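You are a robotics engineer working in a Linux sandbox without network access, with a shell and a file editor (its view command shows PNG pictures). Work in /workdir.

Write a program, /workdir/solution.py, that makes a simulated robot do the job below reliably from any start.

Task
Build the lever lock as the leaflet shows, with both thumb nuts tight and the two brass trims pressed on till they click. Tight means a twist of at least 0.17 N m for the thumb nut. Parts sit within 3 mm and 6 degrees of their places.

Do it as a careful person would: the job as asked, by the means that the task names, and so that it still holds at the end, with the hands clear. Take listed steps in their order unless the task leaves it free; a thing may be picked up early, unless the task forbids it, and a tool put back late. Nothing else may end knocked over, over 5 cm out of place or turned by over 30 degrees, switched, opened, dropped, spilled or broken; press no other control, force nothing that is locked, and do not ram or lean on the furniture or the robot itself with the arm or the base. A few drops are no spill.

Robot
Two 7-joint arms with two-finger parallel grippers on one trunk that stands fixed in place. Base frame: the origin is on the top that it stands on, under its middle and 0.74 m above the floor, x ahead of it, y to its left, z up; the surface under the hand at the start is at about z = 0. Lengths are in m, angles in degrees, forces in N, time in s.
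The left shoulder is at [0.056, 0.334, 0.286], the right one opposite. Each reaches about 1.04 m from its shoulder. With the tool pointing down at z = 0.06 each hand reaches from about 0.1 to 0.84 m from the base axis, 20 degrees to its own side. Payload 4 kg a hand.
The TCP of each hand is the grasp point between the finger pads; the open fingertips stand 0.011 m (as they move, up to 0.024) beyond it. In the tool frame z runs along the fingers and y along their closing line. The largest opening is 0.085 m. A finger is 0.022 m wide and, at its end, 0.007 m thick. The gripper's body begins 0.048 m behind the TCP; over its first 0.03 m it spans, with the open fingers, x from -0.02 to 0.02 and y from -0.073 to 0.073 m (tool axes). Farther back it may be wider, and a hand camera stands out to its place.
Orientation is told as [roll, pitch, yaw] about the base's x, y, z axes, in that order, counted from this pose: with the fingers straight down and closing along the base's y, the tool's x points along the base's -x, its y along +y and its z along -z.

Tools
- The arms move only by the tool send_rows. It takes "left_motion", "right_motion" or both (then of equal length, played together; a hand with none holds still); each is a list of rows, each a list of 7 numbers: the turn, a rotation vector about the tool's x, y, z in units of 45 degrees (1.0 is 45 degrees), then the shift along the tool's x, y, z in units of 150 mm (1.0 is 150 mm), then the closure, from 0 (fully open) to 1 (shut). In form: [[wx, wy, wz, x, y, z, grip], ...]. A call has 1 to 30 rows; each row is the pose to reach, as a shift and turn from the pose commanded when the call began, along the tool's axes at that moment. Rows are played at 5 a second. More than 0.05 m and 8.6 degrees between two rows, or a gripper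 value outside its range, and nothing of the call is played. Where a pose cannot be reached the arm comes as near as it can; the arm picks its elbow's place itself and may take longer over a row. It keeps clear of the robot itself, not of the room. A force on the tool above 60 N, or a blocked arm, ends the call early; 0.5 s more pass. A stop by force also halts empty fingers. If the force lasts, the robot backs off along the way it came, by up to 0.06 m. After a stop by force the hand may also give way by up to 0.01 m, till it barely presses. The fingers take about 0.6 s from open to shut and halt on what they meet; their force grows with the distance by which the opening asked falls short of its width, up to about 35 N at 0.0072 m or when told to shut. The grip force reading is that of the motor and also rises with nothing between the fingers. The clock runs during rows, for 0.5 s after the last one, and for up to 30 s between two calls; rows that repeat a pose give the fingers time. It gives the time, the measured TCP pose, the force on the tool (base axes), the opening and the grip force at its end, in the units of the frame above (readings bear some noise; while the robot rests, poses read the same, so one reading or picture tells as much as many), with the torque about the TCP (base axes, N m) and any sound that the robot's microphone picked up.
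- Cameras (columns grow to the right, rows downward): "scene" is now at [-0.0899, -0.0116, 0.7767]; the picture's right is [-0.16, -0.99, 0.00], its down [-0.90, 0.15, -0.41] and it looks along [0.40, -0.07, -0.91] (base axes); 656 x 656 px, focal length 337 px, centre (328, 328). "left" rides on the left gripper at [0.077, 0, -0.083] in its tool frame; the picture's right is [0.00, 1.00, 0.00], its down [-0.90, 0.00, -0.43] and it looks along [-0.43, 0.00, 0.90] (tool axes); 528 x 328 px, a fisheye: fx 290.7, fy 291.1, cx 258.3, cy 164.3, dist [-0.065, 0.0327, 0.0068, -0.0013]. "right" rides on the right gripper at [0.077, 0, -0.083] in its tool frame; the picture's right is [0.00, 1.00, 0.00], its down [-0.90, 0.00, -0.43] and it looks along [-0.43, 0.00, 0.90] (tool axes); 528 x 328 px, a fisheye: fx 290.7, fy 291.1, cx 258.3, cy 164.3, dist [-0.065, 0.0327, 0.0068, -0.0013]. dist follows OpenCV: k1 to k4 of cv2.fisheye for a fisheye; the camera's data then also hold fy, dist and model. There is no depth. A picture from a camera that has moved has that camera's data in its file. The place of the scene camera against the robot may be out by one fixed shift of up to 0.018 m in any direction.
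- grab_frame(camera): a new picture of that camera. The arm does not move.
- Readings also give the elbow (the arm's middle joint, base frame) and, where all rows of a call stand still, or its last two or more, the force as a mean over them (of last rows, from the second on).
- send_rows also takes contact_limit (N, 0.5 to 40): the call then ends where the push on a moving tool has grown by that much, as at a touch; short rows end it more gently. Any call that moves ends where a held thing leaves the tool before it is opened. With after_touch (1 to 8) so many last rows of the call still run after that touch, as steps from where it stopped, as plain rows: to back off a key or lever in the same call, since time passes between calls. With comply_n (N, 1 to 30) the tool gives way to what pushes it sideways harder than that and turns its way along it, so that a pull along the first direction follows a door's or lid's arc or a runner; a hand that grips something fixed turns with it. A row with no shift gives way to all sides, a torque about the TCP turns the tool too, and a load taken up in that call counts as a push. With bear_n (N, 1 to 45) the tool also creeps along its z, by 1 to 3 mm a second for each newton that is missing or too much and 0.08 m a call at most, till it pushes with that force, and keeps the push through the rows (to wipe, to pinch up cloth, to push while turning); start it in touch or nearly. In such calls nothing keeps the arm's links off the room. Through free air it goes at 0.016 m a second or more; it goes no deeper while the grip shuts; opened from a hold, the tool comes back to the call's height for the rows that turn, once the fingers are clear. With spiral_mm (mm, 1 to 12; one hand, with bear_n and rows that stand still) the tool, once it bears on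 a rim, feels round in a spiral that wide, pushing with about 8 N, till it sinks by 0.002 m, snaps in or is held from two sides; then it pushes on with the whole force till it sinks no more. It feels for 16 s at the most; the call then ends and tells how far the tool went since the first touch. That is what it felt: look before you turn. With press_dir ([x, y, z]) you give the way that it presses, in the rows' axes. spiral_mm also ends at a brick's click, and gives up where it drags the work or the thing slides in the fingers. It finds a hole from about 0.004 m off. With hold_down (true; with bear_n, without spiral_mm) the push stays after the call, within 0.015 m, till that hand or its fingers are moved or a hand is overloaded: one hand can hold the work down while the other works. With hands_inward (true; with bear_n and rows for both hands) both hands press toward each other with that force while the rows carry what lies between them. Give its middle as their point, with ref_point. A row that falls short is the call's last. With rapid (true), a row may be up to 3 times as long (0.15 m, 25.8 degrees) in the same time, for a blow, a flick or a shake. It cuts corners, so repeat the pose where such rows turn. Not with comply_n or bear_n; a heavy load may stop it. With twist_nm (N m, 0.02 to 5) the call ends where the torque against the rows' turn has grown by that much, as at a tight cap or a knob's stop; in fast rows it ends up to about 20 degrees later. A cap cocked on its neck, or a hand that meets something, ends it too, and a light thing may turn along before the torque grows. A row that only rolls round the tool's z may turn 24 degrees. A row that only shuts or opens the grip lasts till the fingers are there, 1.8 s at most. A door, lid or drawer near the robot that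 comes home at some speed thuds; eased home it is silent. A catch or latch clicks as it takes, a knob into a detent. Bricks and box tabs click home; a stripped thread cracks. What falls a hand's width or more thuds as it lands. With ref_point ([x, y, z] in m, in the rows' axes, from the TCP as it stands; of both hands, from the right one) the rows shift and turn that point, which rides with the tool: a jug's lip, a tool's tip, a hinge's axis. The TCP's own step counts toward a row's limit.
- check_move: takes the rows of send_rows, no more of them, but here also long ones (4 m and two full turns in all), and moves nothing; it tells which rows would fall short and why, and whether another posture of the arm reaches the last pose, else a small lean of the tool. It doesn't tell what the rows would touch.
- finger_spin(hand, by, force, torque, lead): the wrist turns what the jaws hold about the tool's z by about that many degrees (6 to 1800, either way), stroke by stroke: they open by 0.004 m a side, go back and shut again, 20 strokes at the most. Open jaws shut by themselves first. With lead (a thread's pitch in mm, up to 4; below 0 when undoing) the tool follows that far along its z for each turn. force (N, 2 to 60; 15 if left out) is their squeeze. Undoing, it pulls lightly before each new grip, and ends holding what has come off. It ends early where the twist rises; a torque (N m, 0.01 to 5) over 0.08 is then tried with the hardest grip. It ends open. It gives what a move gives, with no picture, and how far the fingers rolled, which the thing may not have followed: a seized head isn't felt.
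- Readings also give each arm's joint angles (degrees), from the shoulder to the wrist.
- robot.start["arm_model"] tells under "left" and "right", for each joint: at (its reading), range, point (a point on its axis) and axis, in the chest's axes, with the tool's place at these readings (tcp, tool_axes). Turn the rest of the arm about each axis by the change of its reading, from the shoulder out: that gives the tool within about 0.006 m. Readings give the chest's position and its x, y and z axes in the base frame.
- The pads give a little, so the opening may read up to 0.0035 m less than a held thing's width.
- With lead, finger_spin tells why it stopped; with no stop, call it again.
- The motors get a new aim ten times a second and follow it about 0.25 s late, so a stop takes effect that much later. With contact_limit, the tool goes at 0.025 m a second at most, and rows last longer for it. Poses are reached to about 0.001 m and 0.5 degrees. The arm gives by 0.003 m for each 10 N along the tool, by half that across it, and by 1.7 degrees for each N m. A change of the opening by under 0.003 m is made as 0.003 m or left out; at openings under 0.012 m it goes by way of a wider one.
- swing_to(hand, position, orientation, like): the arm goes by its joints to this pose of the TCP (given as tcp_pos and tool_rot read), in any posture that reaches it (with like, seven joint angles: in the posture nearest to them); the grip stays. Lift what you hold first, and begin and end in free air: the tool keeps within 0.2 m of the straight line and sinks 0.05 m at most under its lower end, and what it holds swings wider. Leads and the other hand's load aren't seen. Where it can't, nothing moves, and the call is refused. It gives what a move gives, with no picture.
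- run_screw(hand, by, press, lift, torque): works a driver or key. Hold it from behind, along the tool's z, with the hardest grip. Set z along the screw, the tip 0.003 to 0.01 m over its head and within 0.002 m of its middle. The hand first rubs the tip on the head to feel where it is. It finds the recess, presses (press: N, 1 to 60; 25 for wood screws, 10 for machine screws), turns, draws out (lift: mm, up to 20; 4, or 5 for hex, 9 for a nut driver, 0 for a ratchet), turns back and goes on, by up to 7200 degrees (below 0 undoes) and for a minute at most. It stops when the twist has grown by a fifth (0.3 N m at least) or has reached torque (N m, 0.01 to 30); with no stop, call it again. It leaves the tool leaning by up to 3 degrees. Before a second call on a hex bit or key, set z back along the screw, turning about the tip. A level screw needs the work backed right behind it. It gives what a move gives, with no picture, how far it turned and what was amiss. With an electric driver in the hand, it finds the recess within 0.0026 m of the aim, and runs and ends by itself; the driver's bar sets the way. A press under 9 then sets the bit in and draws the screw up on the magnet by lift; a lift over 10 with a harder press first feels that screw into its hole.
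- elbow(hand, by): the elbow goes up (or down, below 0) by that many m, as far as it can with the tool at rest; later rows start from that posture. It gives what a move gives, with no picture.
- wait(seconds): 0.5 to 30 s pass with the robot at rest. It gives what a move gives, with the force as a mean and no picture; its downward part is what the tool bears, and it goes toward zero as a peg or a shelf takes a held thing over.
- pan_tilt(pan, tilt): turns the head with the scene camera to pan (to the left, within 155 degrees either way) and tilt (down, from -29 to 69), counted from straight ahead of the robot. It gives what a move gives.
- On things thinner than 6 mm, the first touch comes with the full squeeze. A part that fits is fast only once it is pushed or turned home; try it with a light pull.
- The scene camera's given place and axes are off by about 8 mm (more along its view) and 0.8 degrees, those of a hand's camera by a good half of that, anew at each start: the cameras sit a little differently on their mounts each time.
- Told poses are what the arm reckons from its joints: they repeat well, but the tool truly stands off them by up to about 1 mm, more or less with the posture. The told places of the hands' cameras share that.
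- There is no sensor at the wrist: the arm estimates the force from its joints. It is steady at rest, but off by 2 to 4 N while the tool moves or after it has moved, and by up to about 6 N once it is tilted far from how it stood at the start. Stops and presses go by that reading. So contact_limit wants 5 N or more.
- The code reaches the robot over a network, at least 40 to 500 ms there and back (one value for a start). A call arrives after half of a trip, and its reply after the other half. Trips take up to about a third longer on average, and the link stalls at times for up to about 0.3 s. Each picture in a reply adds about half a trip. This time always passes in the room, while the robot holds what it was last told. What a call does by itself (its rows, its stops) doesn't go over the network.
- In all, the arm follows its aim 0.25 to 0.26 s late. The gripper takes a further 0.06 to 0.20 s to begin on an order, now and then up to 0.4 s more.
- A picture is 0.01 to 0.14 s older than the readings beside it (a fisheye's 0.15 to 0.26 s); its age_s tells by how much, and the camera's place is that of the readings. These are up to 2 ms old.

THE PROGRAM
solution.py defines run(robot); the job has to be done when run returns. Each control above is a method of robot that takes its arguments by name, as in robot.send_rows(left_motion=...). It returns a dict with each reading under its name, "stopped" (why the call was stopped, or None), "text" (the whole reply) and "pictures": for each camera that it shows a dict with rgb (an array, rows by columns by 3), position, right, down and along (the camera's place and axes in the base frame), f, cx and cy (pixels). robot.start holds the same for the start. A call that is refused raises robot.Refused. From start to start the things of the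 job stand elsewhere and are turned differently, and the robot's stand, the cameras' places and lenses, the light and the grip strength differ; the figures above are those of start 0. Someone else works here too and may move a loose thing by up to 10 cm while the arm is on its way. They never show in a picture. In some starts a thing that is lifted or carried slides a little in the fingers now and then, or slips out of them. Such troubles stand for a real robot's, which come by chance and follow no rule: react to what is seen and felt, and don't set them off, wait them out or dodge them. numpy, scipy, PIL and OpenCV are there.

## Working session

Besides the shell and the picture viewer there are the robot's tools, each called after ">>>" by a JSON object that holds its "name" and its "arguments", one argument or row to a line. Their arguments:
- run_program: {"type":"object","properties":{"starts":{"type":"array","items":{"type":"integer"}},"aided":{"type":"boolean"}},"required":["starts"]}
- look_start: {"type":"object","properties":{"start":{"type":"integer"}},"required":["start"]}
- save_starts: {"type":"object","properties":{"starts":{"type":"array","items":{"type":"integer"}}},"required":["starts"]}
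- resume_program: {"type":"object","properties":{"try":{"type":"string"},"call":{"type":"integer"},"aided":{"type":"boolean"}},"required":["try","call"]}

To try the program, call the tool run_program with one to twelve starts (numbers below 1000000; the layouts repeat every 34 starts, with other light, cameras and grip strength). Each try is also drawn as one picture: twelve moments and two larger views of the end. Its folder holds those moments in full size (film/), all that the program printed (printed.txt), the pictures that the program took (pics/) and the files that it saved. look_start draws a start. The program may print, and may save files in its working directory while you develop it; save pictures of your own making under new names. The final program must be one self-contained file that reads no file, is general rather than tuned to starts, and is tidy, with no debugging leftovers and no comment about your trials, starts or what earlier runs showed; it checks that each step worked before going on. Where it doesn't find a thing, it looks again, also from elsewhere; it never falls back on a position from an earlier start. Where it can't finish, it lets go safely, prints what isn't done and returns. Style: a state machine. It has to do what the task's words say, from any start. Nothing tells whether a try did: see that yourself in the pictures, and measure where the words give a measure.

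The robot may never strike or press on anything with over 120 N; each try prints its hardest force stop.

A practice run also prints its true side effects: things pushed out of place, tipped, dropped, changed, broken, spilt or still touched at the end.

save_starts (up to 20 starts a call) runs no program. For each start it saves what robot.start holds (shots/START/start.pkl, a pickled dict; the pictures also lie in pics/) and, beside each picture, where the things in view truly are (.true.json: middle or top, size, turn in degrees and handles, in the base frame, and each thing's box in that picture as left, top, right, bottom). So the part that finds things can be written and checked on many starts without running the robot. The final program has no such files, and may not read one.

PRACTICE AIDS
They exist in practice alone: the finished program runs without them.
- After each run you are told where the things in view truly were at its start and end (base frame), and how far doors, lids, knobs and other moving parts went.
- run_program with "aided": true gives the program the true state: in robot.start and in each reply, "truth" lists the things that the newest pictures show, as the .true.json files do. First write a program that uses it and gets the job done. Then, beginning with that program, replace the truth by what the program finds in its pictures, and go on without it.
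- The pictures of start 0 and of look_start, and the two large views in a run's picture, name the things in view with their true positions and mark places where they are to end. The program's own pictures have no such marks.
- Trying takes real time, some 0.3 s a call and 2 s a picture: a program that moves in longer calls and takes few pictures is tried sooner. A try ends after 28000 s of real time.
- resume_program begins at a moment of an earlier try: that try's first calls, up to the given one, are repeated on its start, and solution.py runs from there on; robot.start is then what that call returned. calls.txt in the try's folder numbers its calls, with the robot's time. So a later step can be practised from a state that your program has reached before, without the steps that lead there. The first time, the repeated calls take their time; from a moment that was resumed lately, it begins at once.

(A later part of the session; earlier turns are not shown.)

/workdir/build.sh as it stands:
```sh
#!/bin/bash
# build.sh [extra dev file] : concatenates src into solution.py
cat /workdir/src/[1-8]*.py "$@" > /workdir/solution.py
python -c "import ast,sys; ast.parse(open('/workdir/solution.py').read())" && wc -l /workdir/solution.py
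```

```bash
cd /workdir && cat src/30_pictures.py
```

```text
# ----------------------------------------------------------------------------------------------
# Pictures, and fitting shapes to their edges
# ----------------------------------------------------------------------------------------------

GAMMA = 2.2

# For each colour: the hue's middle and half-width, where saturation and brightness fade in and out,
# and the contrast with its surroundings that a thing of this colour shows.
COLOURS = {
    "brass": (57, 23, (0.04, 0.09, 2, 3), (25, 50, 300, 301), 0.22),
    "orange": (11, 11, (0.25, 0.38, 2, 3), (70, 110, 300, 301), 0.3),
    "red": (1, 12, (0.5, 0.65, 2, 3), (50, 80, 300, 301), 0.1),
    "blue": (212, 14, (0.55, 0.72, 2, 3), (70, 100, 300, 301), 0.1),
    "yellow": (47, 11, (0.45, 0.65, 2, 3), (70, 110, 300, 301), 0.1),
    "green": (145, 22, (0.4, 0.6, 2, 3), (45, 70, 300, 301), 0.1),
    "purple": (280, 25, (0.3, 0.5, 2, 3), (45, 70, 300, 301), 0.1),
    "white": (0, 360, (-1, 0, 0.2, 0.33), (70, 110, 300, 301), 0.25),
    "steel": (0, 360, (-1, 0, 0.2, 0.36), (40, 70, 300, 301), 0.25),
    "black": (0, 360, (-1, 0, 2, 3), (-1, 0, 85, 135), 0.3),
    "coil": (0, 360, (-1, 0, 0.25, 0.42), (40, 70, 300, 301), 0.18),
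}


class Picture:
    """One frame with its camera; `pose` is the camera's place as far as it is known."""

    def __init__(self, data, camera, tool=None, opening=WIDE):
        self.camera, self.tool, self.opening = camera, tool, opening
        self.fingers = [] if tool is None else [(FINGER, pose) for pose in finger_poses(tool, opening)]
        self.rgb = np.asarray(data["rgb"])
        self.image = self.rgb.astype(np.float32)
        self.focal = np.array([data["f"], data.get("fy", data["f"])], float)
        self.centre = np.array([data["cx"], data["cy"]], float)
        self.fisheye = np.array(data["dist"], float) if data.get("model") == "fisheye" else None
        axes = np.array([data["right"], data["down"], data["along"]], float).T
        self.told = shift(*np.array(data["position"], float) * 1000)
        self.told[:3, :3] = Rotation.from_matrix(axes).as_matrix()
        self.pose = self.told.copy()
        self.balls, self.tints = NO_LOAD, {}

    @property
    def eye(self):
        return self.pose[:3, 3]

    @property
    def grain(self):
        """How many mm of the bench under the camera a pixel spans."""
        return self.eye[2] / self.focal[0]

    def _bend(self, angle):
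        k, square = self.fisheye, angle * angle
        return 1 + square * (k[0] + square * (k[1] + square * (k[2] + square * k[3])))

    def pixels(self, local):
        """Pixels of points given in the camera's axes."""
        if self.fisheye is None:
            return local[..., :2] / np.maximum(local[..., 2:], 1e-3) * self.focal + self.centre
        off = length(local[..., :2]) + 1e-9
        angle = np.minimum(np.arctan2(off, local[..., 2]), 1.5)
        return local[..., :2] * (angle * self._bend(angle) / off)[..., None] * self.focal + self.centre

    def project(self, points):
        return self.pixels(apply(inverse(self.pose), points))

    def inside(self, pixels, border=2):
        size = np.array(self.rgb.shape[1::-1])
        return np.all((pixels >= border) & (pixels <= size - 1 - border), -1)

    def sample(self, pixels):
        flat = pixels.reshape(-1, pixels.shape[-2], 2).astype(np.float32)
        colours = cv2.remap(self.image, flat, None, cv2.INTER_LINEAR, borderMode=cv2.BORDER_REPLICATE)
        return colours.reshape(*pixels.shape[:-1], 3)

    def visible(self, shape, pose, others=()):
        """Indices of the shape's edge points in plain sight, and which of them are outlines."""
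        index, outline = shape.visible(apply(inverse(pose), self.eye))
        shown = self.shows(apply(pose, shape.points[index]), others)
        return index[shown], outline[shown]

    def shows(self, points, others=()):
        """Which points are in the picture and hidden neither by the fingers nor by the other shapes."""
        shown = self.inside(self.project(points), 3)
        shown[shown] = ~hidden_by((*self.fingers, *others), points[shown], self.eye)
        return shown

    def normals(self, points, tangents):
        pixels = self.project(points)
        along = unit(self.project(points + 0.1 * tangents) - pixels)
        return pixels, np.c_[along[:, 1], -along[:, 0]]

    def edges_near(self, pixels, normals, reach):
        """For each pixel, the signed distance to the likeliest edge across it, and its strength."""
        half = int(2 * (2 * reach + 1.5))
        steps = np.arange(-half, half + 1) / 2
        line = pixels[:, None] + normals[:, None] * steps[:, None]
        side = np.c_[-normals[:, 1], normals[:, 0]][:, None]
        colours = (self.sample(line) + self.sample(line + side) + self.sample(line - side)) / 3
        light = 255 * (colours / 255) ** GAMMA
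        slope = light[:, 2:] - light[:, :-2] + 0.5 * np.pad(light[:, 4:] - light[:, :-4], ((0, 0), (1, 1), (0, 0)))
        strength = length(slope) / 2
        before, here, after = strength[:, :-2], strength[:, 1:-1], strength[:, 2:]
        level = colours[:, 2:-2].max(2) + 10
        plain = here * np.sqrt(128 / (level + 20)) / (GAMMA * (level / 255) ** (GAMMA - 1))
        steps = steps[2:-2]
        worth = np.where((here >= before) & (here > after), plain, 0) * np.exp(-0.5 * (steps / reach) ** 2)
        pick = np.arange(len(pixels)), worth.argmax(1)
        a, b, c = before[pick], here[pick], after[pick]
        offset = steps[pick[1]] + 0.25 * (a - c) / np.minimum(a - 2 * b + c, -1e-6)
        return offset, np.where(worth[pick] > 0, plain[pick], 0)

    def edge_field(self):
        """Each pixel's edge direction as a doubled angle, of length 0 (flat) to 1 (a clear edge)."""
        smooth = cv2.GaussianBlur(self.image, (0, 0), 0.6)
        gx, gy = (cv2.Sobel(smooth, cv2.CV_32F, *order, scale=0.125) for order in ((1, 0), (0, 1)))
        xx, yy, xy = (gx * gx).sum(2), (gy * gy).sum(2), (gx * gy).sum(2)
        faint = 0.3 * (smooth.max(2) + 30)
        return np.dstack([xx - yy, 2 * xy]) / (xx + yy + faint)[..., None]

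    def tint(self, colour):
        """For each pixel, from 0 to 1, how well it fits a small thing of this colour."""
        if colour and colour not in self.tints:
            image = self._wires[0] if colour == "coil" else self._smooth
            hue, saturation, value = cv2.split(cv2.cvtColor(image, cv2.COLOR_RGB2HSV))
            middle, width, vivid, bright, stands_out = COLOURS[colour]
            wood = hue[(hue > 15) & (hue < 38) & (saturation > 0.25)]
            if colour == "brass":
                middle += (np.median(wood) if len(wood) > 0.03 * hue.size else 25) - 29
            tint = np.clip(0.5 + (width - np.abs(wrap(hue - middle))) / 5, 0, 1)
            tint *= np.interp(saturation, vivid, (0, 1, 1, 0)) * np.interp(value, bright, (0, 1, 1, 0))
            contrast = np.interp((self._blackness if colour == "black" else self._contrast) / stands_out, (0.5, 1), (0, 1))
            if colour == "coil":
                contrast = np.maximum(self._wires[1], np.interp(self.grain, (0.7, 1), (0, 0.7)) * contrast)
            self.tints[colour] = (tint * contrast).astype(np.float32)
        return self.tints.get(colour)

    def _smooth(self):
        return cv2.GaussianBlur(self.image, (0, 0), 0.7)

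    def _contrast(self):
        """How much each pixel differs from the most similar ground near it."""
        ground = np.log(cv2.medianBlur(self.rgb, 2 * min(int(38 / self.grain), 70) + 1) + np.float32(15))
        own, reach = np.log(self._smooth + 15), int(14 / self.grain)
        return np.min([length(own - np.roll(ground, step, (0, 1))) for step in itertools.product((-reach, reach), repeat=2)], 0)

    def _blackness(self):
        """How much darker and greyer each pixel is than the ground near it."""
        light = self._smooth.mean(2) + 15
        chroma = np.ptp(cv2.GaussianBlur(self.image, (0, 0), 1.0), axis=2) / (self._smooth.max(2) + 15)
        ground_light, ground_chroma = (cv2.resize(percentile_filter(layer[::8, ::8], rank, min(int(11 / self.grain), 20)), light.shape[::-1])
                                       for layer, rank in ((light, 25), (chroma, 40)))
        return 0.7 * np.maximum(np.log(ground_light / light), 0) + 1.5 * np.maximum(ground_chroma - chroma, 0)

    def _wires(self):
        """The colour of fine bright lines, and from 0 to 1 how clearly they alternate with dark ones."""
        reach = int(2.2 / self.grain + 0.9)
        kernel = cv2.getStructuringElement(cv2.MORPH_ELLIPSE, (2 * reach + 1, 2 * reach + 1))
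        bright, dark = (cv2.morphologyEx(self.image, way, kernel) for way in (cv2.MORPH_CLOSE, cv2.MORPH_OPEN))
        above, below = (cv2.GaussianBlur(a.mean(2), (0, 0), 0.6 * reach) for a in (bright - self.image, self.image - dark))
        return bright, np.interp(np.minimum(above, below) / (self.image.mean(2) + 60), (0.018, 0.035), (0, 1))

    def levelled(self, grain):
        """The picture as a coarser camera at the same place would take it looking straight down."""
        half = 160
        level = Picture({"rgb": np.zeros((2 * half, 2 * half, 3), np.uint8), "f": self.eye[2] / grain, "cx": half, "cy": half,
                         "right": (1, 0, 0), "down": (0, -1, 0), "along": -UP, "position": self.eye / 1000}, self.camera)
        pixels = self.project(level.on_plane(np.dstack(np.mgrid[:2 * half, :2 * half][::-1]).astype(float), 0))
        level.image = self.sample(pixels)
        level.edge_field *= self.inside(pixels, 4)[..., None]
        return level

    def silhouette(self, shape, pose, corner=(0, 0), size=None):
        """A mask of the shape, in the whole picture or in a window of it."""
        mask = np.zeros(self.rgb.shape[:2] if size is None else size[::-1], np.uint8)
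        for rings, hole in shape.solids:
            rings = np.round((self.project(apply(pose @ inverse(shape.drawn), rings)) - corner) * 16).astype(np.int32)
            if hole:
                cv2.fillPoly(mask, [rings[-1]], 0, shift=4)
                continue
            ahead = np.roll(rings, -1, 1)
            for polygon in (*rings, *np.stack([rings[:-1], ahead[:-1], ahead[1:], rings[1:]], 2).reshape(-1, 4, 2)):
                cv2.fillPoly(mask, [polygon], 1, shift=4)
        return mask

    def on_plane(self, pixels, z):
        """Where the rays through these pixels meet the level plane at height z."""
        rays = np.concatenate([(pixels - self.centre) / self.focal, np.ones_like(pixels[..., :1])], -1)
        if self.fisheye is not None:
            angle = bent = length(rays[..., :2]) + 1e-9
            for _ in range(6):
                angle = bent / self._bend(angle)
            rays[..., 2] = bent / np.tan(angle)
        rays = rays @ self.pose[:3, :3].T
        return self.eye + rays * (z - self.eye[2]) / np.minimum(rays[..., 2:], -1e-3)


def edge_equations(picture, shape, pose, frame, index, reach):
    """Normal equations for the small motion, in `frame`, that lays the shape's edges on the picture's."""
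    points = apply(pose, shape.points[index])
    pixels, normals = picture.normals(points, shape.tangents[index] @ pose[:3, :3].T)
    offset, strength = picture.edges_near(pixels, normals, reach)
    weight = np.clip(strength / 15, 0, 1) ** 2 / (1 + (offset / (0.4 * reach)) ** 2) ** 2
    pull = np.sum((picture.project(points + 0.01 * frame[:3, :3].T[:, None]) - pixels) * normals, 2).T / 0.01
    slopes = np.c_[pull, np.radians(np.cross(apply(inverse(frame), points), pull))]
    weight *= min(1.0, 150 / len(index)) / (0.5 * reach) ** 2
    return slopes.T @ (slopes * weight[:, None]), slopes.T @ (weight * offset)


def fit(pictures, shape, pose, spread, frame=None, others=(), reaches=(3, 2, 1.4, 1, 1)):
    """Fits the pose to the pictures' edges; it may stray by about `spread` along and round the axes of `frame`."""
    frame = shift(*pose[:3, 3]) if frame is None else frame
    prior = np.diag(1 / np.maximum(spread, 1e-3) ** 2)
    held, total = inverse(frame) @ pose, np.zeros(6)
    for count, reach in enumerate(reaches):
        if count % 3 == 0:
            shown = [picture.visible(shape, pose, others)[0] for picture in pictures]
        matrix, pull = prior.copy(), -prior @ total
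        for picture, index in zip(pictures, shown):
            if len(index) > 5:
                more, harder = edge_equations(picture, shape, pose, frame @ shift(*total[:3]), index, reach)
                matrix, pull = matrix + more, pull + harder
        total += np.linalg.solve(matrix, pull)
        pose = frame @ nudge(total) @ held
    return pose


def agreement(picture, shape, pose, others=()):
    """The share of the shape's visible edges that the picture bears out; 0 if too few are in sight."""
    index, outline = picture.visible(shape, pose, others)
    if len(index) < 12:
        return 0.0
    pixels, normals = picture.normals(apply(pose, shape.points[index]), shape.tangents[index] @ pose[:3, :3].T)
    offset, strength = picture.edges_near(pixels, normals, 1.0)
    good = np.clip(strength / 12, 0, 1) * np.exp(-0.5 * (offset / 0.7) ** 2)
    return float(np.average(good, weights=np.where(outline, 1.0, 0.4)))


def doubled(normals):
    return np.c_[normals[:, 0] ** 2 - normals[:, 1] ** 2, 2 * normals[:, 0] * normals[:, 1]]


def match(picture, shape, poses, radius, tint=None):
    """Slides the shape in each pose over the picture, by up to `radius` mm; gives scores and poses, best first.

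    `tint` tells for each pixel, from 0 to 1, how well it fits the shape's colour."""
    layers = picture.edge_field if tint is None else np.dstack([picture.edge_field, tint])
    found = []
    for pose in poses:
        eye = apply(inverse(pose), picture.eye)
        index, outline = shape.visible(eye)
        pixels, normals = picture.normals(apply(pose, shape.points[index]), shape.tangents[index] @ pose[:3, :3].T)
        middle = apply(pose, shape.points.mean(0))
        scale = picture.focal[0] / length(middle - picture.eye)
        slide, rim = int(radius * scale) + 1, max(2, int(2.5 * scale))
        corner = np.floor(pixels.min(0)).astype(int) - rim - 1
        size = np.ceil(pixels.max(0)).astype(int) - corner + rim + 2
        if size.max() > 2 * layers.shape[1]:
            continue
        weights = np.where(outline, 1.0, 0.4)
        template = np.zeros((size[1], size[0], layers.shape[2]), np.float32)
        cells = np.round(pixels - corner).astype(int)
        np.add.at(template[..., :2], (cells[:, 1], cells[:, 0]), doubled(normals) * (weights / weights.sum())[:, None])
        if tint is not None:
            body = picture.silhouette(shape, pose, corner, size)
            around = cv2.dilate(body, np.ones((2 * rim + 1, 2 * rim + 1), np.uint8)) - body
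            template[..., 2] = 0.7 * body / body.sum() - 0.5 * around / around.sum()
        origin = np.float32([[1, 0, slide - corner[0]], [0, 1, slide - corner[1]]])
        window = cv2.warpAffine(layers, origin, tuple(map(int, size + 2 * slide)), flags=cv2.INTER_NEAREST)
        _, score, _, best = cv2.minMaxLoc(cv2.matchTemplate(window, template, cv2.TM_CCORR))
        moved = picture.on_plane(picture.project(middle) + best - slide, middle[2])
        found.append((score, shift(*(moved - middle)) @ pose))
    return sorted(found, key=lambda item: -item[0])


def slides(picture, shape, pose, frame):
    """The likeliest poses of a held thing that may have slid along the pads and turned between them."""
    index, outline = picture.visible(shape, pose)
    if len(index) < 12:
        return []
    index, outline = (column[::len(index) // 200 + 1] for column in (index, outline))
    steps = np.arange(-12, 13) * 0.75
    shifts = np.array(list(itertools.product(steps, [0], steps)))
    found = []
    for angle in range(-24, 25, 3):
        turned = frame @ turn(y=angle) @ inverse(frame) @ pose
        points = apply(turned, shape.points[index])
        _, normals = picture.normals(points, shape.tangents[index] @ turned[:3, :3].T)
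        pixels = picture.project(points + (shifts @ frame[:3, :3].T)[:, None]).astype(np.float32)
        field = cv2.remap(picture.edge_field, pixels, None, cv2.INTER_LINEAR)
        scores = np.average(np.sum(field * doubled(normals), 2), 1, np.where(outline, 1.0, 0.4))
        found.append((scores.max(), shift(*frame[:3, :3] @ shifts[scores.argmax()]) @ turned))
    return [pose for _, pose in sorted(found, key=lambda item: -item[0])[:3]]


def measure_mount(frames, guess=None):
    """The hand camera's place in the tool's axes, from frames that show the wide open pads; and the fit's worth."""
    pictures = [Picture(frame, "hand") for frame in frames]
    camera = DOWN @ CAMERA_MOUNT
    for picture in pictures:
        picture.pose = camera
    if guess is None:
        grid = itertools.product((-6, -2, 2, 6), (-6, -2, 2, 6), range(-15, 16, 2))
        starts = [tool for _, tool in match(pictures[0], PADS, [shift(*camera[:3, :3] @ p) @ DOWN for p in grid], 3)[:5]]
    else:
        starts = [camera @ inverse(guess)]
    fits = []
    for tool in starts:
        roots = [(PAD_ROOTS, tool)]
        tool = fit(pictures, PADS, tool, [5, 5, 5, 1, 1, 1], others=roots, reaches=(3, 2, 2, 1.4, 1, 1, 1, 1, 1))
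        fits.append((np.mean([agreement(picture, PADS, tool, roots) for picture in pictures]), tool))
    worth, tool = max(fits, key=lambda item: item[0])
    return inverse(tool) @ camera, worth
```

```bash
cd /workdir && cat src/40_finding.py
```

```text
# ----------------------------------------------------------------------------------------------
# Finding things in pictures
# ----------------------------------------------------------------------------------------------

def case_guesses(picture):
    """Poses at which the picture may show the case, the likeliest first."""
    tiles = np.array(list(itertools.product(range(-100, 900, 130), range(-900, 950, 130), [0])), float)
    tiles = tiles[picture.inside(picture.project(tiles), 10)]
    found = [match(picture, CASE_OUTLINE, [planar(*tile, yaw) for yaw in range(0, 180, 6)], 75)[0] for tile in tiles]
    guesses = []
    for _, pose in sorted(found, key=lambda item: -item[0])[:5]:
        for flip in (0, 180):
            near = match(picture, CASE, [pose @ turn(z=flip + yaw) for yaw in (-3, 0, 3)], 12)[0][1]
            near = fit([picture], CASE, near, [10, 10, 3, 0, 0, 10])
            guesses.append((agreement(picture, CASE, near) + 0.15 * paper_behind(picture, near), near))
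    return sorted(guesses, key=lambda item: -item[0])


def paper_behind(picture, case):
    """How bright the picture is where the leaflet stands behind a case in this pose, from 0 to 1."""
    x, z = np.meshgrid(np.linspace(-180, 180, 19), np.linspace(10, 150, 8))
    pixels = picture.project(apply(case, np.dstack([x, LEAFLET_FOOT + z * np.tan(LEAFLET_SLOPE), z])))
    return float(np.median(picture.sample(pixels).min(2))) / 255


def locate(picture, shape, poses, radius, tint=None, others=(), step=10.0, tries=3):
    """The likeliest few poses of a thing that lies within `radius` of one of these, which are `step` degrees apart."""
    found = []
    for score, pose in match(picture, shape, poses, radius, tint)[:tries]:
        if score < 0.45 and len(poses) > 1 and tint is not None:
            break
        middle = apply(pose, shape.points.mean(0))
        about = [planar(*middle, yaw) @ shift(*-middle) @ pose for yaw in np.array([-0.4, -0.2, 0, 0.2, 0.4]) * step]
        pose = match(picture, shape, about, 6, tint)[0][1] if step else pose
        found.append(fit([picture], shape, pose, [2, 2, 0, 0, 0, 3], shift(*middle), others))
    return found


def large_things(picture, shape):
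    """Poses at which a large flat thing may lie anywhere in the picture."""
    rough = match(picture.levelled(2.5), shape, [planar(*picture.eye[:2], 0, yaw) for yaw in range(0, 360, 5)], 330)
    return [locate(picture, shape, [pose @ turn(z=flip) for flip in (0, 180)], 20, step=8, tries=1)[0] for _, pose in rough[:2]]


def patches(picture, colour, taken=0):
    """Points on the bench where the picture shows patches of this colour outside the `taken` pixels, the clearest first."""
    thinnest = np.ones([int({"coil": 3, "steel": 7}.get(colour, 4) / picture.grain) + 1] * 2)
    smooth = cv2.GaussianBlur(cv2.morphologyEx(picture.tint(colour) * (1 - taken), cv2.MORPH_OPEN, thinnest), (0, 0), 3 / picture.grain)
    rows, columns = np.nonzero((smooth == cv2.dilate(smooth, np.ones((5, 5)))) & (smooth > 0.25))
    order = np.argsort(-smooth[rows, columns])
    points = picture.on_plane(np.c_[columns, rows][order].astype(float), 12)
    return spaced(points[length(points - picture.eye) < 480], 18)


def lying_keys(picture, heights):
    """Points at which the picture may show the key lying flat at one of these heights, the likeliest first."""
    poses = [planar(*picture.eye[:2], z, yaw) @ rest for z in heights for rest in KEY.rests for yaw in range(0, 360, 8)]
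    return spaced([apply(pose, KEY.middle) for _, pose in match(picture.levelled(1.5), KEY.shape, poses, 200)], 25)


def meet(pictures, kind, pose, radius):
    """Slides the part over each picture and puts it where the lines of sight meet; gives a score and that pose."""
    middle, scores, points = apply(pose, kind.shape.points.mean(0)), [], []
    for picture in pictures:
        score, moved = (match(picture, kind.shape, [pose], radius, picture.tint(kind.colour)) or [(0, pose)])[0]
        scores.append(score)
        points.append(middle + (moved - pose)[:3, 3])
    rays = unit(np.array(points) - [picture.eye for picture in pictures])
    across = 1.002 * np.eye(3) - rays[:, None] * rays[..., None]
    point = np.linalg.solve(across.sum(0), np.einsum("nij,nj->i", across, points))
    miss = length(np.einsum("nij,nj->ni", across, point - points)).max()
    return np.mean(scores) - 0.04 * max(0, miss - 1), shift(*(point - middle)) @ pose


def attitudes(pictures, kind, point, radius, count):
    """The likeliest poses of a part that lies anyhow near the point: each on one of its sides, and tilted to fit best."""
    sides = [planar(*point, yaw) @ side @ shift(*-kind.middle) for side in kind.sides
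             for yaw in np.arange(0, 360 / (kind.turns if abs(side[2, 2]) > 0.9 else 1), np.clip(400 / kind.radius, 8, 20))]
    begun = []
    for _, pose in sorted((meet(pictures, kind, pose, radius) for pose in sides), key=lambda item: -item[0]):
        if len(begun) < count and all(apart(pose @ twin, old)[1] > 35 for old in begun for twin in kind.twins):
            begun.append(pose)
            best = meet(pictures, kind, pose, 5)
            for angle, axis in itertools.product((22, 14, 8), np.eye(3)):
                tilted = (best[1] @ kind.turned(*axis * way) for way in (angle, -angle))
                best = max(best, *(meet(pictures, kind, pose, 4) for pose in tilted), key=lambda item: item[0])
            yield pose, best[1]


def settled(kind, pose, relief):
    """The pose near this one in which the part lies lowest on the relief."""
    middle = apply(pose, kind.middle)
    tilts = Rotation.from_rotvec(grid(np.arange(-12, 13), np.arange(-12, 13), 0), degrees=True)
    points = (apply(pose, kind.shape.points[::2]) - middle) @ tilts.as_matrix().transpose(0, 2, 1)
    sinks = relief.headroom(points * (0.93, 0.93, 1) + middle)
    best = np.argmax(sinks - 0.3 * tilts.magnitude())
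    return shift(*middle - sinks[best] * UP) @ turn(*tilts[best].as_rotvec(degrees=True)) @ shift(*-middle) @ pose


def likeness(picture, kind, pose, others=()):
    """How well the picture bears out a part in this pose, by its edges and its colour: 0 to 1."""
    shown = picture.shows(apply(pose, kind.shape.points[::4]), others).mean()
    edges = agreement(picture, kind.shape, pose, others)
    if kind in BOARDS:
        top = np.dstack(np.meshgrid(*np.linspace(kind.shape.low, kind.shape.high, 12)[1:-1, :2].T, BOARD))
        red, _, blue = np.moveaxis(picture.sample(picture.project(apply(pose, top))), 2, 0)
        edges *= np.interp(np.mean(red > 1.25 * blue), (0.2, 0.5), (0.5, 1.05))
    if shown < 0.3 or kind.colour is None:
        return (1.5 if kind is KEY else 1.3) * edges * min(1.0, 0.2 + shown)
    body, tint = picture.silhouette(kind.shape, pose), picture.tint(kind.colour)
    rim = int(2 * picture.focal[0] / length(pose[:3, 3] - picture.eye)) + 1
    around = cv2.dilate(body, None, iterations=2 * rim) > cv2.dilate(body, None, iterations=rim // 2)
    colour = tint[body > 0].mean() - (0.5 if kind is FOLLOWER else 1) * tint[around].mean()
    return float(colour if kind is SPRING else (edges + colour) / 2) * min(1.0, 0.2 + shown)


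def mottling(picture, pose):
    """How unevenly the top of a nut in this pose is lit; 0 if that face is not in sight."""
    points = np.concatenate([np.c_[arc(0, 0, radius), np.full(36, 13)] for radius in np.linspace(5, 9.2, 7)])
    points = points[picture.shows(apply(pose, points), [(NUT.shape, pose)])]
    if len(points) < 100:
        return 0.0
    light = np.log(picture.sample(picture.project(apply(pose, points))).mean(1) + 20)
    x, y, _ = points.T
    terms = np.c_[np.ones(len(x)), x, y, x * x - y * y, x * y]
    return np.std(light - terms @ np.linalg.lstsq(terms, light, rcond=None)[0])


def evidence(pictures, kind, pose, others):
    """How well the pictures bear out a part in this pose. Either way up a nut has much the same outline, but its top is plain."""
    worth = np.mean([likeness(picture, kind, pose, others) for picture in pictures])
    if kind is NUT and len(pictures) > 1 and tilt_of(pose) < 45:
        worth -= np.interp(max(mottling(picture, pose) for picture in pictures), (0.012, 0.035), (0, 0.25))
    return worth


def see_case(picture, guess, radius, others=(), shape=CASE):
    """The case's pose in the picture, sought within `radius` of the guess, and how well it fits."""
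    if radius:
        yaws = np.arange(-(radius // 6), radius // 6 + 1) * 2
        guess = match(picture, CASE, [guess @ turn(z=yaw) for yaw in yaws], radius)[0][1]
    for spread in ([5, 5, 3, 0.5, 0.5, 3], [2, 2, 1, 0.3, 0.3, 1]):
        guess = fit([picture], shape, guess, spread, others=others)
    return guess, agreement(picture, shape, guess, others)


def see_spindle(pictures, held):
    """How far the held knob is turned from this pose, by the tip of its square spindle in these pictures.

    The spindle mirrors its surroundings: its faces, the edge between them and the ground have other colours in each."""
    first, pose = pictures[0], pictures[0].tool @ held
    if not first.shows(apply(pose, [(0, 0, 0), (0, 0, 3)]), [(KNOB_HEAD, pose)]).all():
        return 0.0
    near, head = (cv2.dilate(first.silhouette(shape, pose), None, iterations=margin)
                  for shape, margin in ((KNOB_SPINDLE, 3), (KNOB_HEAD, 2)))
    pixels, axis = np.argwhere(near > head)[:, ::-1], 10 * pose[:3, 2]
    light = np.hstack([(picture.image[near > head] / picture.image[near > head].mean()) ** 1.6 for picture in pictures])

    def misfit(values):
        yaw, across, down, swell, sharpness = values
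        tip = apply(pose @ turn(z=yaw), KNOB_SPINDLE.solids[0][0][0])
        tip = np.roll(tip, 1 - np.argmin(length(tip - first.eye)), 0)[:3]
        corners = first.project(np.r_[tip[:1] + axis, tip, tip[:0:-1] + axis]) + (across, down)
        normals = unit(corners[1:] - corners[[0, 1, 2, 3, 2]])[:, ::-1] * (-1, 1)
        beyond = np.tanh(np.exp(sharpness) * (pixels @ normals.T - np.sum(corners[1:] * normals, 1) - swell * (np.arange(5) < 4)))
        body = np.prod((1 - beyond[:, :4]) / 2, 1, keepdims=True)
        terms = np.c_[(1 - body) * np.c_[np.ones(len(pixels)), pixels - corners[2]], body * beyond[:, 4:] ** np.arange(3)]
        return np.r_[(light - terms @ np.linalg.lstsq(terms, light, rcond=None)[0]).ravel(), 0.15 * values[3:]]

    fits = (least_squares(misfit, [yaw, 0, 0, 0, 0], x_scale=[5, 1, 1, 1, 1], loss="soft_l1", f_scale=0.04, max_nfev=25)
            for yaw in (-30, -8, 8, 30))
    return wrap(min(fits, key=lambda result: result.cost).x[0], 90)


def see_held(picture, kind, held, trust):
    """The pose, in the tool's axes, of a part that was last known to be held in the given one; and how well it fits.

    A pose to which it may have slid must fit better by `trust`. The key shows too little of itself to tell."""
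    grip, before = picture.tool @ shift(z=tip_depth(picture.opening) - 5), picture.tool @ held
    guesses = [before] if kind is KEY else [before, *slides(picture, kind.shape, before, grip)]
    fits = [fit([picture], kind.shape, guess, [1, 0.4, 0.7, 0.5, 1, 2], grip) for guess in guesses]
    worths = [likeness(picture, kind, pose) + trust * (rank == 0) for rank, pose in enumerate(fits)]
    note("held", np.array(worths))
    pose = fits[np.argmax(worths)]
    if kind is KNOB:
        pose = pose @ turn(z=yaw_of(inverse(pose) @ before))
    return inverse(picture.tool) @ pose, max(worths)


class Part:
    """A part as it was last seen, from where, and how sure that sighting is.

    One that has `strayed` need not rest in its usual way; `views` are the close pictures taken of it where it lies."""

    def __init__(self, kind, pose, worth=1.0, eye=None, strayed=False):
        self.kind, self.pose, self.worth, self.strayed, self.views = kind, pose, worth, strayed, []
        self.eye = self.middle + 200 * UP if eye is None else eye

    @property
    def distance(self):
        return length(self.eye - self.middle)

    def seated(self, height):
        """The pose on the same line of sight in which the part rests at this height."""
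        ray = self.eye - self.middle
        return shift(*ray * (height - apply(self.pose, self.kind.shape.points)[:, 2].min()) / ray[2]) @ self.pose

    @property
    def middle(self):
        return apply(self.pose, self.kind.middle)

    @property
    def points(self):
        return apply(self.pose, self.kind.shape.points[::3])

    def covers(self, picture, point):
        """Whether the picture shows this part where it would show the point."""
        return Delaunay(picture.project(self.points)).find_simplex(picture.project(point)) >= 0

    def overlaps(self, other):
        gap = length(self.middle - other.middle)
        if self.strayed or other.strayed:
            return self.kind is other.kind and gap < self.kind.radius
        if gap > self.kind.radius + other.kind.radius or (self.kind in BOARDS) != (other.kind in BOARDS):
            return False
        return any(np.mean(Delaunay(a.points[:, :2]).find_simplex(b.points[:, :2]) >= 0) > 0.2
                   for a, b in ((self, other), (other, self)))


class Bench:
    """What is known of the bench: the case with the parts fitted so far, the boards and the loose parts."""

    SURE, DOUBTFUL = 0.55, 0.3

    def __init__(self, case, room):
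        self.case, self.room = case, room
        self.fitted, self.loose, self.refuted, self.strayed = [], [], [], None

    @property
    def wanted(self):
        return BOARDS + [kind for kind, _ in STEPS[len(self.fitted):]]

    def of_kind(self, *kinds):
        return [part for part in self.loose if part.kind in kinds]

    def missing(self):
        """The kinds of which not all parts have been seen for sure."""
        sure = [part.kind for part in self.loose if part.worth > self.SURE]
        return [kind for kind in dict.fromkeys(self.wanted) if sure.count(kind) < self.wanted.count(kind)]

    def lock(self):
        """The case and the fitted parts, as shapes with their poses."""
        return [(CASE, self.case), *((kind.shape, pose) for kind, pose in self.fitted_in_place())]

    def fitted_in_place(self):
        return [(kind, self.case @ place) for kind, place in self.fitted]

    def assembly(self):
        return Assembly([(CASE, np.eye(4)), *((kind.shape, place) for kind, place in self.fitted)])

    def spots(self):
        """A grid of points over the part of the bench where parts may lie."""
        spots = apply(self.case, grid(range(-480, 401, 30), range(-330, 391, 30), 8))
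        return spots[(self.room.workplace(spots) > 10) & (self.room.robot(spots) > 10)]

    def things(self, without=None):
        """The lock and the loose parts, as shapes with their poses."""
        return self.lock() + [(part.kind.shape, part.pose) for part in self.loose if part is not without]

    def ours(self, points):
        """Which points lie on this kit's share of the bench."""
        x, y, _ = np.moveaxis(apply(self.room.back, points), -1, 0)
        return (x > -500) & (x < 410) & (y > -365) & (self.room.workplace(points) > -5) & (self.room.robot(points) > 0)

    def in_case(self, points):
        return np.all(np.abs(apply(inverse(self.case), points)[..., :2]) < (85, 73), -1)

    def support(self, kind, eye, point):
        """The heights at which a part seen from the eye in line with the point may rest, the likeliest first."""
        for board in self.of_kind(*BOARDS):
            top, shape = 2 * BOARD if board.kind is LEVER_BOARD and kind in LEVERS else BOARD, board.kind.shape
            share = (top + kind.middle[2] - point[2]) / (eye[2] - point[2])
            local = apply(inverse(board.pose), point + (eye - point) * share)
            inside = min(*(local - shape.low)[:2], *(shape.high - local)[:2])
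            if inside > -4:
                return [top] if inside > 4 else [top, 0]
        return [0]

    def share_shown(self, picture, part):
        points = part.points[::5]
        tall = [(other.kind.shape, other.pose) for other in self.of_kind(KEY, KNOB) if other is not part]
        return np.mean(picture.shows(points, [(CASE, self.case), *tall]) & self.room.in_sight(picture.eye, points, picture.balls))

    def rate(self, picture, kind, pose):
        part = Part(kind, pose, 0.0, picture.eye)
        if self.ours(part.points).mean() > 0.6 and self.in_case(part.points).mean() < 0.3:
            clear = self.room.in_sight(picture.eye, part.points[::5], picture.balls).mean()
            part.worth = likeness(picture, kind, pose, [(CASE, self.case)]) * (1 + clear) / 2
        return part

    def track(self, picture, part):
        """The part as the picture shows it, if it has hardly moved."""
        kind = part.kind
        if kind is KEY and tilt_of(part.pose) < 20 and self.of_kind(KEY_BOARD):
            pose = self.of_kind(KEY_BOARD)[0].pose @ KEY_STAND
            return self.rate(picture, KEY, fit([picture], KEY.shape, pose, [0.5, 0.5, 0, 0, 0, 1]))
        pose = locate(picture, kind.shape, [part.pose], 6, picture.tint(kind.colour), [(CASE, self.case)], step=8 if kind.radius > 30 else 20)[0]
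        return self.rate(picture, kind, pose)

    def recognise(self, picture, kind, point):
        """The part of this kind that best explains the patch at the point."""
        found = [Part(kind, np.eye(4), 0.0)]
        for height, (rank, rest) in itertools.product(self.support(kind, picture.eye, point), enumerate(kind.rests)):
            turns = kind.turns if abs(rest[2, 2]) > 0.99 else 1
            yaws = np.arange(0, 360 / turns, 15 if kind.radius < 25 else 10) if turns < ROUND else [0]
            middle = picture.on_plane(picture.project(point), height + apply(rest, kind.middle)[2])
            poses = [planar(*middle[:2], height, yaw) @ rest for yaw in yaws]
            for pose in locate(picture, kind.shape, poses, kind.radius, picture.tint(kind.colour), [(CASE, self.case)],
                               step=12 * (turns < ROUND), tries=2):
                found.append(self.rate(picture, kind, pose))
                found[-1].worth -= 0.05 * (rank > 0)
        return max(found, key=lambda part: part.worth)

    def measure(self, picture, part):
        """The part as this close picture shows it, together with the earlier ones if it has not moved since."""
        now = self.track(picture, part)
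        if part.kind.colour:
            anew = self.recognise(picture, part.kind, part.middle)
            now = anew if anew.worth > now.worth + 0.02 else now
        now.views = [picture, *(part.views if length(now.middle - part.middle) < 6 else [])]
        if len(now.views) > 1:
            now.pose = fit(now.views, part.kind.shape, now.pose, [2, 2, 0, 0, 0, 3], shift(*now.middle), [(CASE, self.case)])
        return now

    def confirm(self, picture, part):
        """The part, whose pose is well known, as this picture shows it."""
        pose = fit([picture], part.kind.shape, part.pose, [1.5, 1.5, 0, 0, 0, 2], shift(*part.middle), self.lock())
        return Part(part.kind, pose, likeness(picture, part.kind, pose, self.lock()))

    def work_out(self, pictures, kind, point, radius, count=6, without=None):
        """The part that best explains what the pictures show near the point, if it may lie anyhow and on anything."""
        things = self.lock() + [(part.kind.shape, part.pose) for part in self.loose
                                if part.worth > self.SURE and not part.strayed and part is not without]
        relief, found = Relief(point, things), []

        def weigh(pose, at_rest):
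            for spread in [[2, 2, 0.3, 0, 0, 4]] if at_rest else [[3, 3, 3, 6, 6, 6]] * 2:
                pose = fit(pictures, kind.shape, pose, spread, shift(*apply(pose, kind.middle)), things)
            if kind is SPRING:
                pose = pose @ kind.turned(x=-np.degrees(np.arctan2(pose[2, 1], pose[2, 2])))
            part = Part(kind, pose, 0.06 * at_rest - 0.04 * (kind.tilt(pose) > 140), pictures[-1].eye, strayed=True)
            sunk, gap = np.mean(relief.headroom(part.points[:, None]) < -2), relief.headroom(part.points, 1.5)
            part.worth += evidence(pictures, kind, pose, things)
            part.worth -= 0.8 * sunk + np.clip(0.015 * (gap - 2), 0, 0.25) + np.mean(~self.ours(part.points))
            found.append(part)

        def weigh_both(plain, tilted):
            weigh(tilted, False)
            for pose in (plain, found[-1].pose):
                weigh(meet(pictures[:1], kind, settled(kind, pose, relief), 6)[1], True)

        for poses in attitudes(pictures, kind, point, radius, count):
            weigh_both(*poses)
        if kind is KEY:
            weigh_both(*[max(found, key=lambda part: part.worth).pose @ turn(z=180)] * 2)
        return max(found, key=lambda part: part.worth)

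    def identify(self, pictures, part):
        """The part as these close pictures show it: as it was thought to lie, or anyhow near there or at a lead.

        The key stands only in a hole, and then shows so little that it is taken to be there until the fingers miss it."""
        kind, pose, lock = part.kind, part.pose, self.lock()
        if kind is KEY and tilt_of(pose) < 45:
            for hole in self.case @ dict(STEPS)[KEY], *(board.pose @ KEY_STAND for board in self.of_kind(KEY_BOARD)):
                if length((hole - pose)[:2, 3]) < 12 and not self.refutals(standing := Part(KEY, hole, strayed=True)):
                    return standing
            pose = level(pose, pose[2, 3]) @ KEY.rests[0]
        pose = fit(pictures, kind.shape, pose, [2, 2, 0, 0, 0, 4], shift(*apply(pose, kind.middle)), lock)
        found = [Part(kind, pose, evidence(pictures, kind, pose, lock), pictures[-1].eye, strayed=True)]
        for point in spaced([part.middle, *itertools.islice(self.leads(pictures[0], kind), 4)], 25):
            found.append(self.work_out(pictures, kind, point, 22, without=part))
            if max(sighting.worth for sighting in found) > (0.8 if kind is KEY else 0.65):
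                break
        note("identify", np.array([sighting.worth for sighting in found]))
        return max(found, key=lambda sighting: sighting.worth - 0.15 * self.refutals(sighting))

    def sits(self, pictures, kind, place):
        """The pose, in the case's axes, in which the pictures show the part in its place; None if they do not."""
        others, found = self.lock(), []
        for picture in pictures:
            case, _ = see_case(picture, self.case, 0, [(kind.shape, self.case @ place)], self.assembly())
            pose = fit([picture], kind.shape, case @ place, [1.5, 1.5, 0.5, 0.5, 0.5, 3], others=others)
            worth = agreement(picture, kind.shape, pose, others) + likeness(picture, kind, pose, others)
            note("sits", worth, (inverse(case @ place) @ pose)[:3, 3], rotation_vector(inverse(case @ place) @ pose))
            show(picture, [(self.assembly(), case), (kind.shape, pose)])
            found.append((worth, level(inverse(case) @ pose, place[2, 3])))
        worth, pose = max(found, key=lambda item: item[0])
        least = 1.15 if kind in (*LEVERS, *TRIMS, COVER) else 0.75
        return pose if worth > least and np.all(apart(pose, place) < (2.6, 5)) else None

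    def leads(self, picture, kind):
        """Points at which the picture may show a part of this kind that has strayed, the likeliest first."""
        if kind is COVER:
            points = [apply(pose, kind.middle) for pose in large_things(picture, kind.shape)]
        elif kind is KEY:
            points = lying_keys(picture, (2, LID + 3))[:6]
        else:
            known = self.fitted_in_place() + [(part.kind, part.pose) for part in self.loose if part.worth > self.SURE]
            alike = {"brass": "yellow", "yellow": "brass"}.get(kind.colour), kind.colour
            masks = [picture.silhouette(other.shape, pose) for other, pose in known if other.colour and other.colour in alike]
            taken = cv2.dilate(np.max([0 * picture.rgb[..., 0], *masks], 0), None, iterations=3)
            points = patches(picture, kind.colour, taken)
        for point in points:
            ray = picture.on_plane(picture.project(point), np.arange(80.0, 5, -2)[:, None])
            point = ray[np.argmax(np.r_[Relief(point, self.things()).headroom(ray[:-1, None]) < 6, True])]
            if self.ours(point) and self.room.in_sight(picture.eye, point[None], picture.balls) and picture.shows(point[None]):
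                yield point

    def search(self, picture, kinds):
        """Adds the parts of these kinds that the picture shows in places not yet accounted for."""
        for kind in kinds:
            if kind is KEY and self.of_kind(KEY_BOARD):
                self.add([self.track(picture, Part(KEY, KEY_STAND))])
            if kind is self.strayed:
                self.add([self.work_out([picture], kind, point, min(kind.radius, 40), 3)
                          for point in itertools.islice(self.leads(picture, kind), 5)])
            if kind.colour is None and kind is not KEY:
                self.add([self.rate(picture, kind, pose) for pose in large_things(picture, kind.shape)])
        for colour in COLOURS:
            if any(kind.colour == colour for kind in kinds):
                alike = [kind for kind in dict.fromkeys(self.wanted) if kind.colour == colour]
                points = patches(picture, colour)
                points = points[self.ours(points) & ~self.in_case(points) & picture.shows(points, [(CASE, self.case)])]
                for point in points[self.room.in_sight(picture.eye, points, picture.balls)][:12]:
                    sure = [part for part in self.loose if part.worth > self.SURE and part.kind not in BOARDS]
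                    if not any(part.covers(picture, point) for part in sure):
                        self.add([self.recognise(picture, kind, point) for kind in alike])

    def add(self, sightings):
        """Keeps the surest sightings that do not overlap, as many of each kind as are wanted."""
        for part in sightings:
            part.strayed = part.kind is self.strayed
        sightings, self.loose = self.loose + sightings, []
        for part in sorted(sightings, key=lambda part: -part.worth):
            room = self.wanted.count(part.kind) > len(self.of_kind(part.kind))
            if room and part.worth > self.DOUBTFUL + 0.25 * self.refutals(part) and not any(map(part.overlaps, self.loose)):
                self.loose.append(part)

    def refutals(self, part):
        """How often a sighting like this one has proved false."""
        return sum((old.kind, old.strayed) == (part.kind, part.strayed) and length(old.middle - part.middle) < 15
                   for old in self.refuted)

    def replace(self, part, *parts):
        self.loose = [*parts, *(other for other in self.loose if other is not part)]

    def refute(self, part):
        """Forgets a part that is not where it was thought to be."""
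        self.replace(part)
        self.refuted.append(part)

    def observe(self, picture, known=None):
        """Checks the known parts that the picture shows, but for the `known` one, and looks for the missing ones."""
        for part in sorted(self.loose, key=lambda part: part.kind not in BOARDS):
            distance = length(part.middle - picture.eye)
            steady = part is known or part.strayed
            if not steady and distance < max(part.distance, 260) and self.share_shown(picture, part) > 0.85:
                now = self.track(picture, part)
                if now.worth > min(part.worth, self.SURE) and now.distance < part.distance + 40:
                    part.pose, part.worth, part.eye = now.pose, now.worth, now.eye
                elif now.worth < self.DOUBTFUL + 0.1:
                    part.worth = min(part.worth, self.DOUBTFUL + 0.01)
        sought = []
        while kinds := [kind for kind in self.missing() if kind not in sought]:
            self.search(picture, kinds)
            sought += kinds
        for part in self.loose:
            heights = self.support(part.kind, part.eye, part.middle)
            steady = part is known or part.strayed or part.kind in BOARDS
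            if not steady and all(length(part.seated(z) - part.pose).max() > 1 for z in heights):
                part.pose = part.seated(heights[0])
```

```bash
cd /workdir && cat dev/t_moves.py; cat dev/t_find.py | head -70; cat l.sh
```

```text
# blind offline run of all motions (fake robot, true poses)
exec(open('/workdir/dev/fake.py').read())
src=open('/workdir/dev/t_plan.py').read(); exec(src[src.index('KINDS='):src.index("if __name__")])
Arm.picture=lambda s,f: Picture(f,s.side,s.tool,s.opening)
class F(Fake):
    def grab_frame(s,camera): return s.r
_c=Cell.call
def call(self,name,**k):
    r=dict(getattr(self.robot,name)(**k)); r.setdefault('text',''); r['stopped']=None; self.reading=r; return r
Cell.call=call
LOG=[]
def note(*a): LOG.append(' '.join(map(str,a)))
def blind(k,rng,looks=True):
    _,b=setup(k); rob=F(k); cell=Cell(rob); cell.room=b.room; job=Job.__new__(Job); job.cell=cell; job.bench=b; job.planner=Planner(b)
    job.lookout=Lookout(cell); job.tries=collections.Counter(); job.lost=None; out=[]; t0=time.time(); hops=[]
    for K,G in STEPS:
        parts=b.of_kind(K)
        try:
          for _ in range(3 if parts else 0):
            LOG.clear(); st='look'
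            if looks:
                sp=b.spots(); c=sp[rng.integers(len(sp))]
                try: job.lookout.look(sp[length(sp-c)<130],rng.choice([130,190,240]),sight=400)
                except NoWay as e: out.append(f'look {apply(inverse(b.case),c).round()} {e}')
            job.choose(); pl=job.plan; arm=job.arm; st='approach'
            hover,op=job.hover(pl.take.tool,45,pl.take.opening)
            cell.travel(arm,[raised(hover),hover,pl.take.tool]); arm.move(pl.take.tool,step=25)
            arm.load=load_of(K,pl.held); arm.move(shift(z=20)@arm.aim); st='carry'; n=len(rob.log)
            job.carry(); hops.append(len(rob.log)-n)
            if 'high carry' in LOG: out.append(f'{K.name}: high')
            arm.move(pl.put.tool,step=25); arm.load=NO_LOAD; arm.move(shift(z=45)@arm.aim)
            pl.part.pose=pl.put.pose
            if pl.final: break
        except (Trouble,Stuck) as e:
            out.append(f'{K.name}: {st} {e}')
            for a in cell.arms: a.load=NO_LOAD
        if parts: b.loose.remove(job.part if job.part in b.loose else parts[0])
        b.fitted.append((K,G))
    print(k,'%.0fs'%(time.time()-t0),'hops',np.mean(hops).round(1),max(hops),'|',' | '.join(out),flush=True)
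if __name__=='__main__':
  for k in (list(map(int,sys.argv[1:])) if sys.argv[1] not in 'ab' else range('ab'.index(sys.argv[1]),34,2)):
    blind(k,np.random.default_rng(k))
exec(open('/workdir/dev/tools.py').read())
def bench_of(k,verbose=True):
    pics,C=survey(k); C=fit([pics[2]],CASE,C,[3,3,2,.5,.5,3]); C=planar(*C[:2,3],0,yaw_of(C)); b=Bench(C,room_of(k,C)); t0=time.time(); n=[]
    for p in pics[2:]: b.observe(p); n.append(len(b.missing()))
    out=[f'{k}: {time.time()-t0:.0f}s',n,[(p.kind.name,float(round(p.worth,2))) for p in b.loose if p.worth<0.58]]
    for K in set(b.wanted):
        if sum(p.kind is K for p in b.loose)<b.wanted.count(K): out.append('MISSING '+K.name)
    for K,T,t in true_poses(k):
        c=[p for p in b.loose if p.kind is K]
        if c:
            p=min(c,key=lambda p:length(p.middle-apply(T,K.middle))); d=length(p.middle-apply(T,K.middle))
            a=min(length(rotation_vector(inverse(p.pose@tw)@T)) for tw in K.twins) if t<20 else abs(tilt_of(p.pose)-t)
            if d>4 or a>(10 if K not in (KNOB,) else 50): out.append(f'BAD {K.name} {d:.0f}mm {a:.0f}deg w{p.worth:.2f}')
    if verbose: print(*out,flush=True)
    pickle.dump(dict(case=C,loose=[(p.kind.name,p.pose,p.worth,p.distance) for p in b.loose]),open(f'/workdir/dev/bench/{k%34}.pkl','wb'))
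    return b,pics
if __name__=='__main__':
    for k in (list(map(int,sys.argv[1:])) if sys.argv[1] not in 'ab' else SURVEYS['ab'.index(sys.argv[1])::2]): bench_of(k)
#!/bin/bash
# l.sh RUN_START [from pattern] [n lines] : condensed log
d=$(ls -d /workdir/runs/${1%_*}*_start${1#*_} | tail -1)
grep -v -e '>>' -e ' ~' -e ' cpu ' $d/log.txt | awk '/ scan /{n++; if(n>3) next} !/ scan /{n=0} {print}' | grep -m1 -A${3:-400} -e "${2:-.}" | cut -c1-${W:-170}
```

```bash
cd /workdir && export OMP_NUM_THREADS=1 && (timeout 560 python dev/t_moves.py a > /tmp/mv_a.txt 2>&1 &) ; timeout 560 python dev/t_moves.py b > /tmp/mv_b.txt 2>&1; cat /tmp/mv_a.txt /tmp/mv_b.txt
```

```text
0 62s hops 8.2 20 | 
2 53s hops 7.6 13 | 
4 26s hops 7.4 14 | 
6 44s hops 7.4 15 | 
8 56s hops 8.7 21 | 
10 50s hops 7.5 17 | 
12 99s hops 8.0 13 | 
14 58s hops 8.4 21 | latch bolt: high
1 42s hops 8.8 16 | 
3 35s hops 7.5 12 | 
5 99s hops 8.5 17 | 
7 32s hops 8.0 13 | 
9 31s hops 7.6 15 | 
11 50s hops 7.9 15 | 
13 105s hops 7.0 14 | latch bolt: high | snib: high | sleeve: high | round trim: high
15 87s hops 8.1 15 | 
17 49s hops 7.9 17 | 
```

```bash
cd /workdir && rm -rf src_v5 && cp -r src src_v5 && ./build.sh dev/r_dev.py
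```

```text
2880 /workdir/solution.py
```

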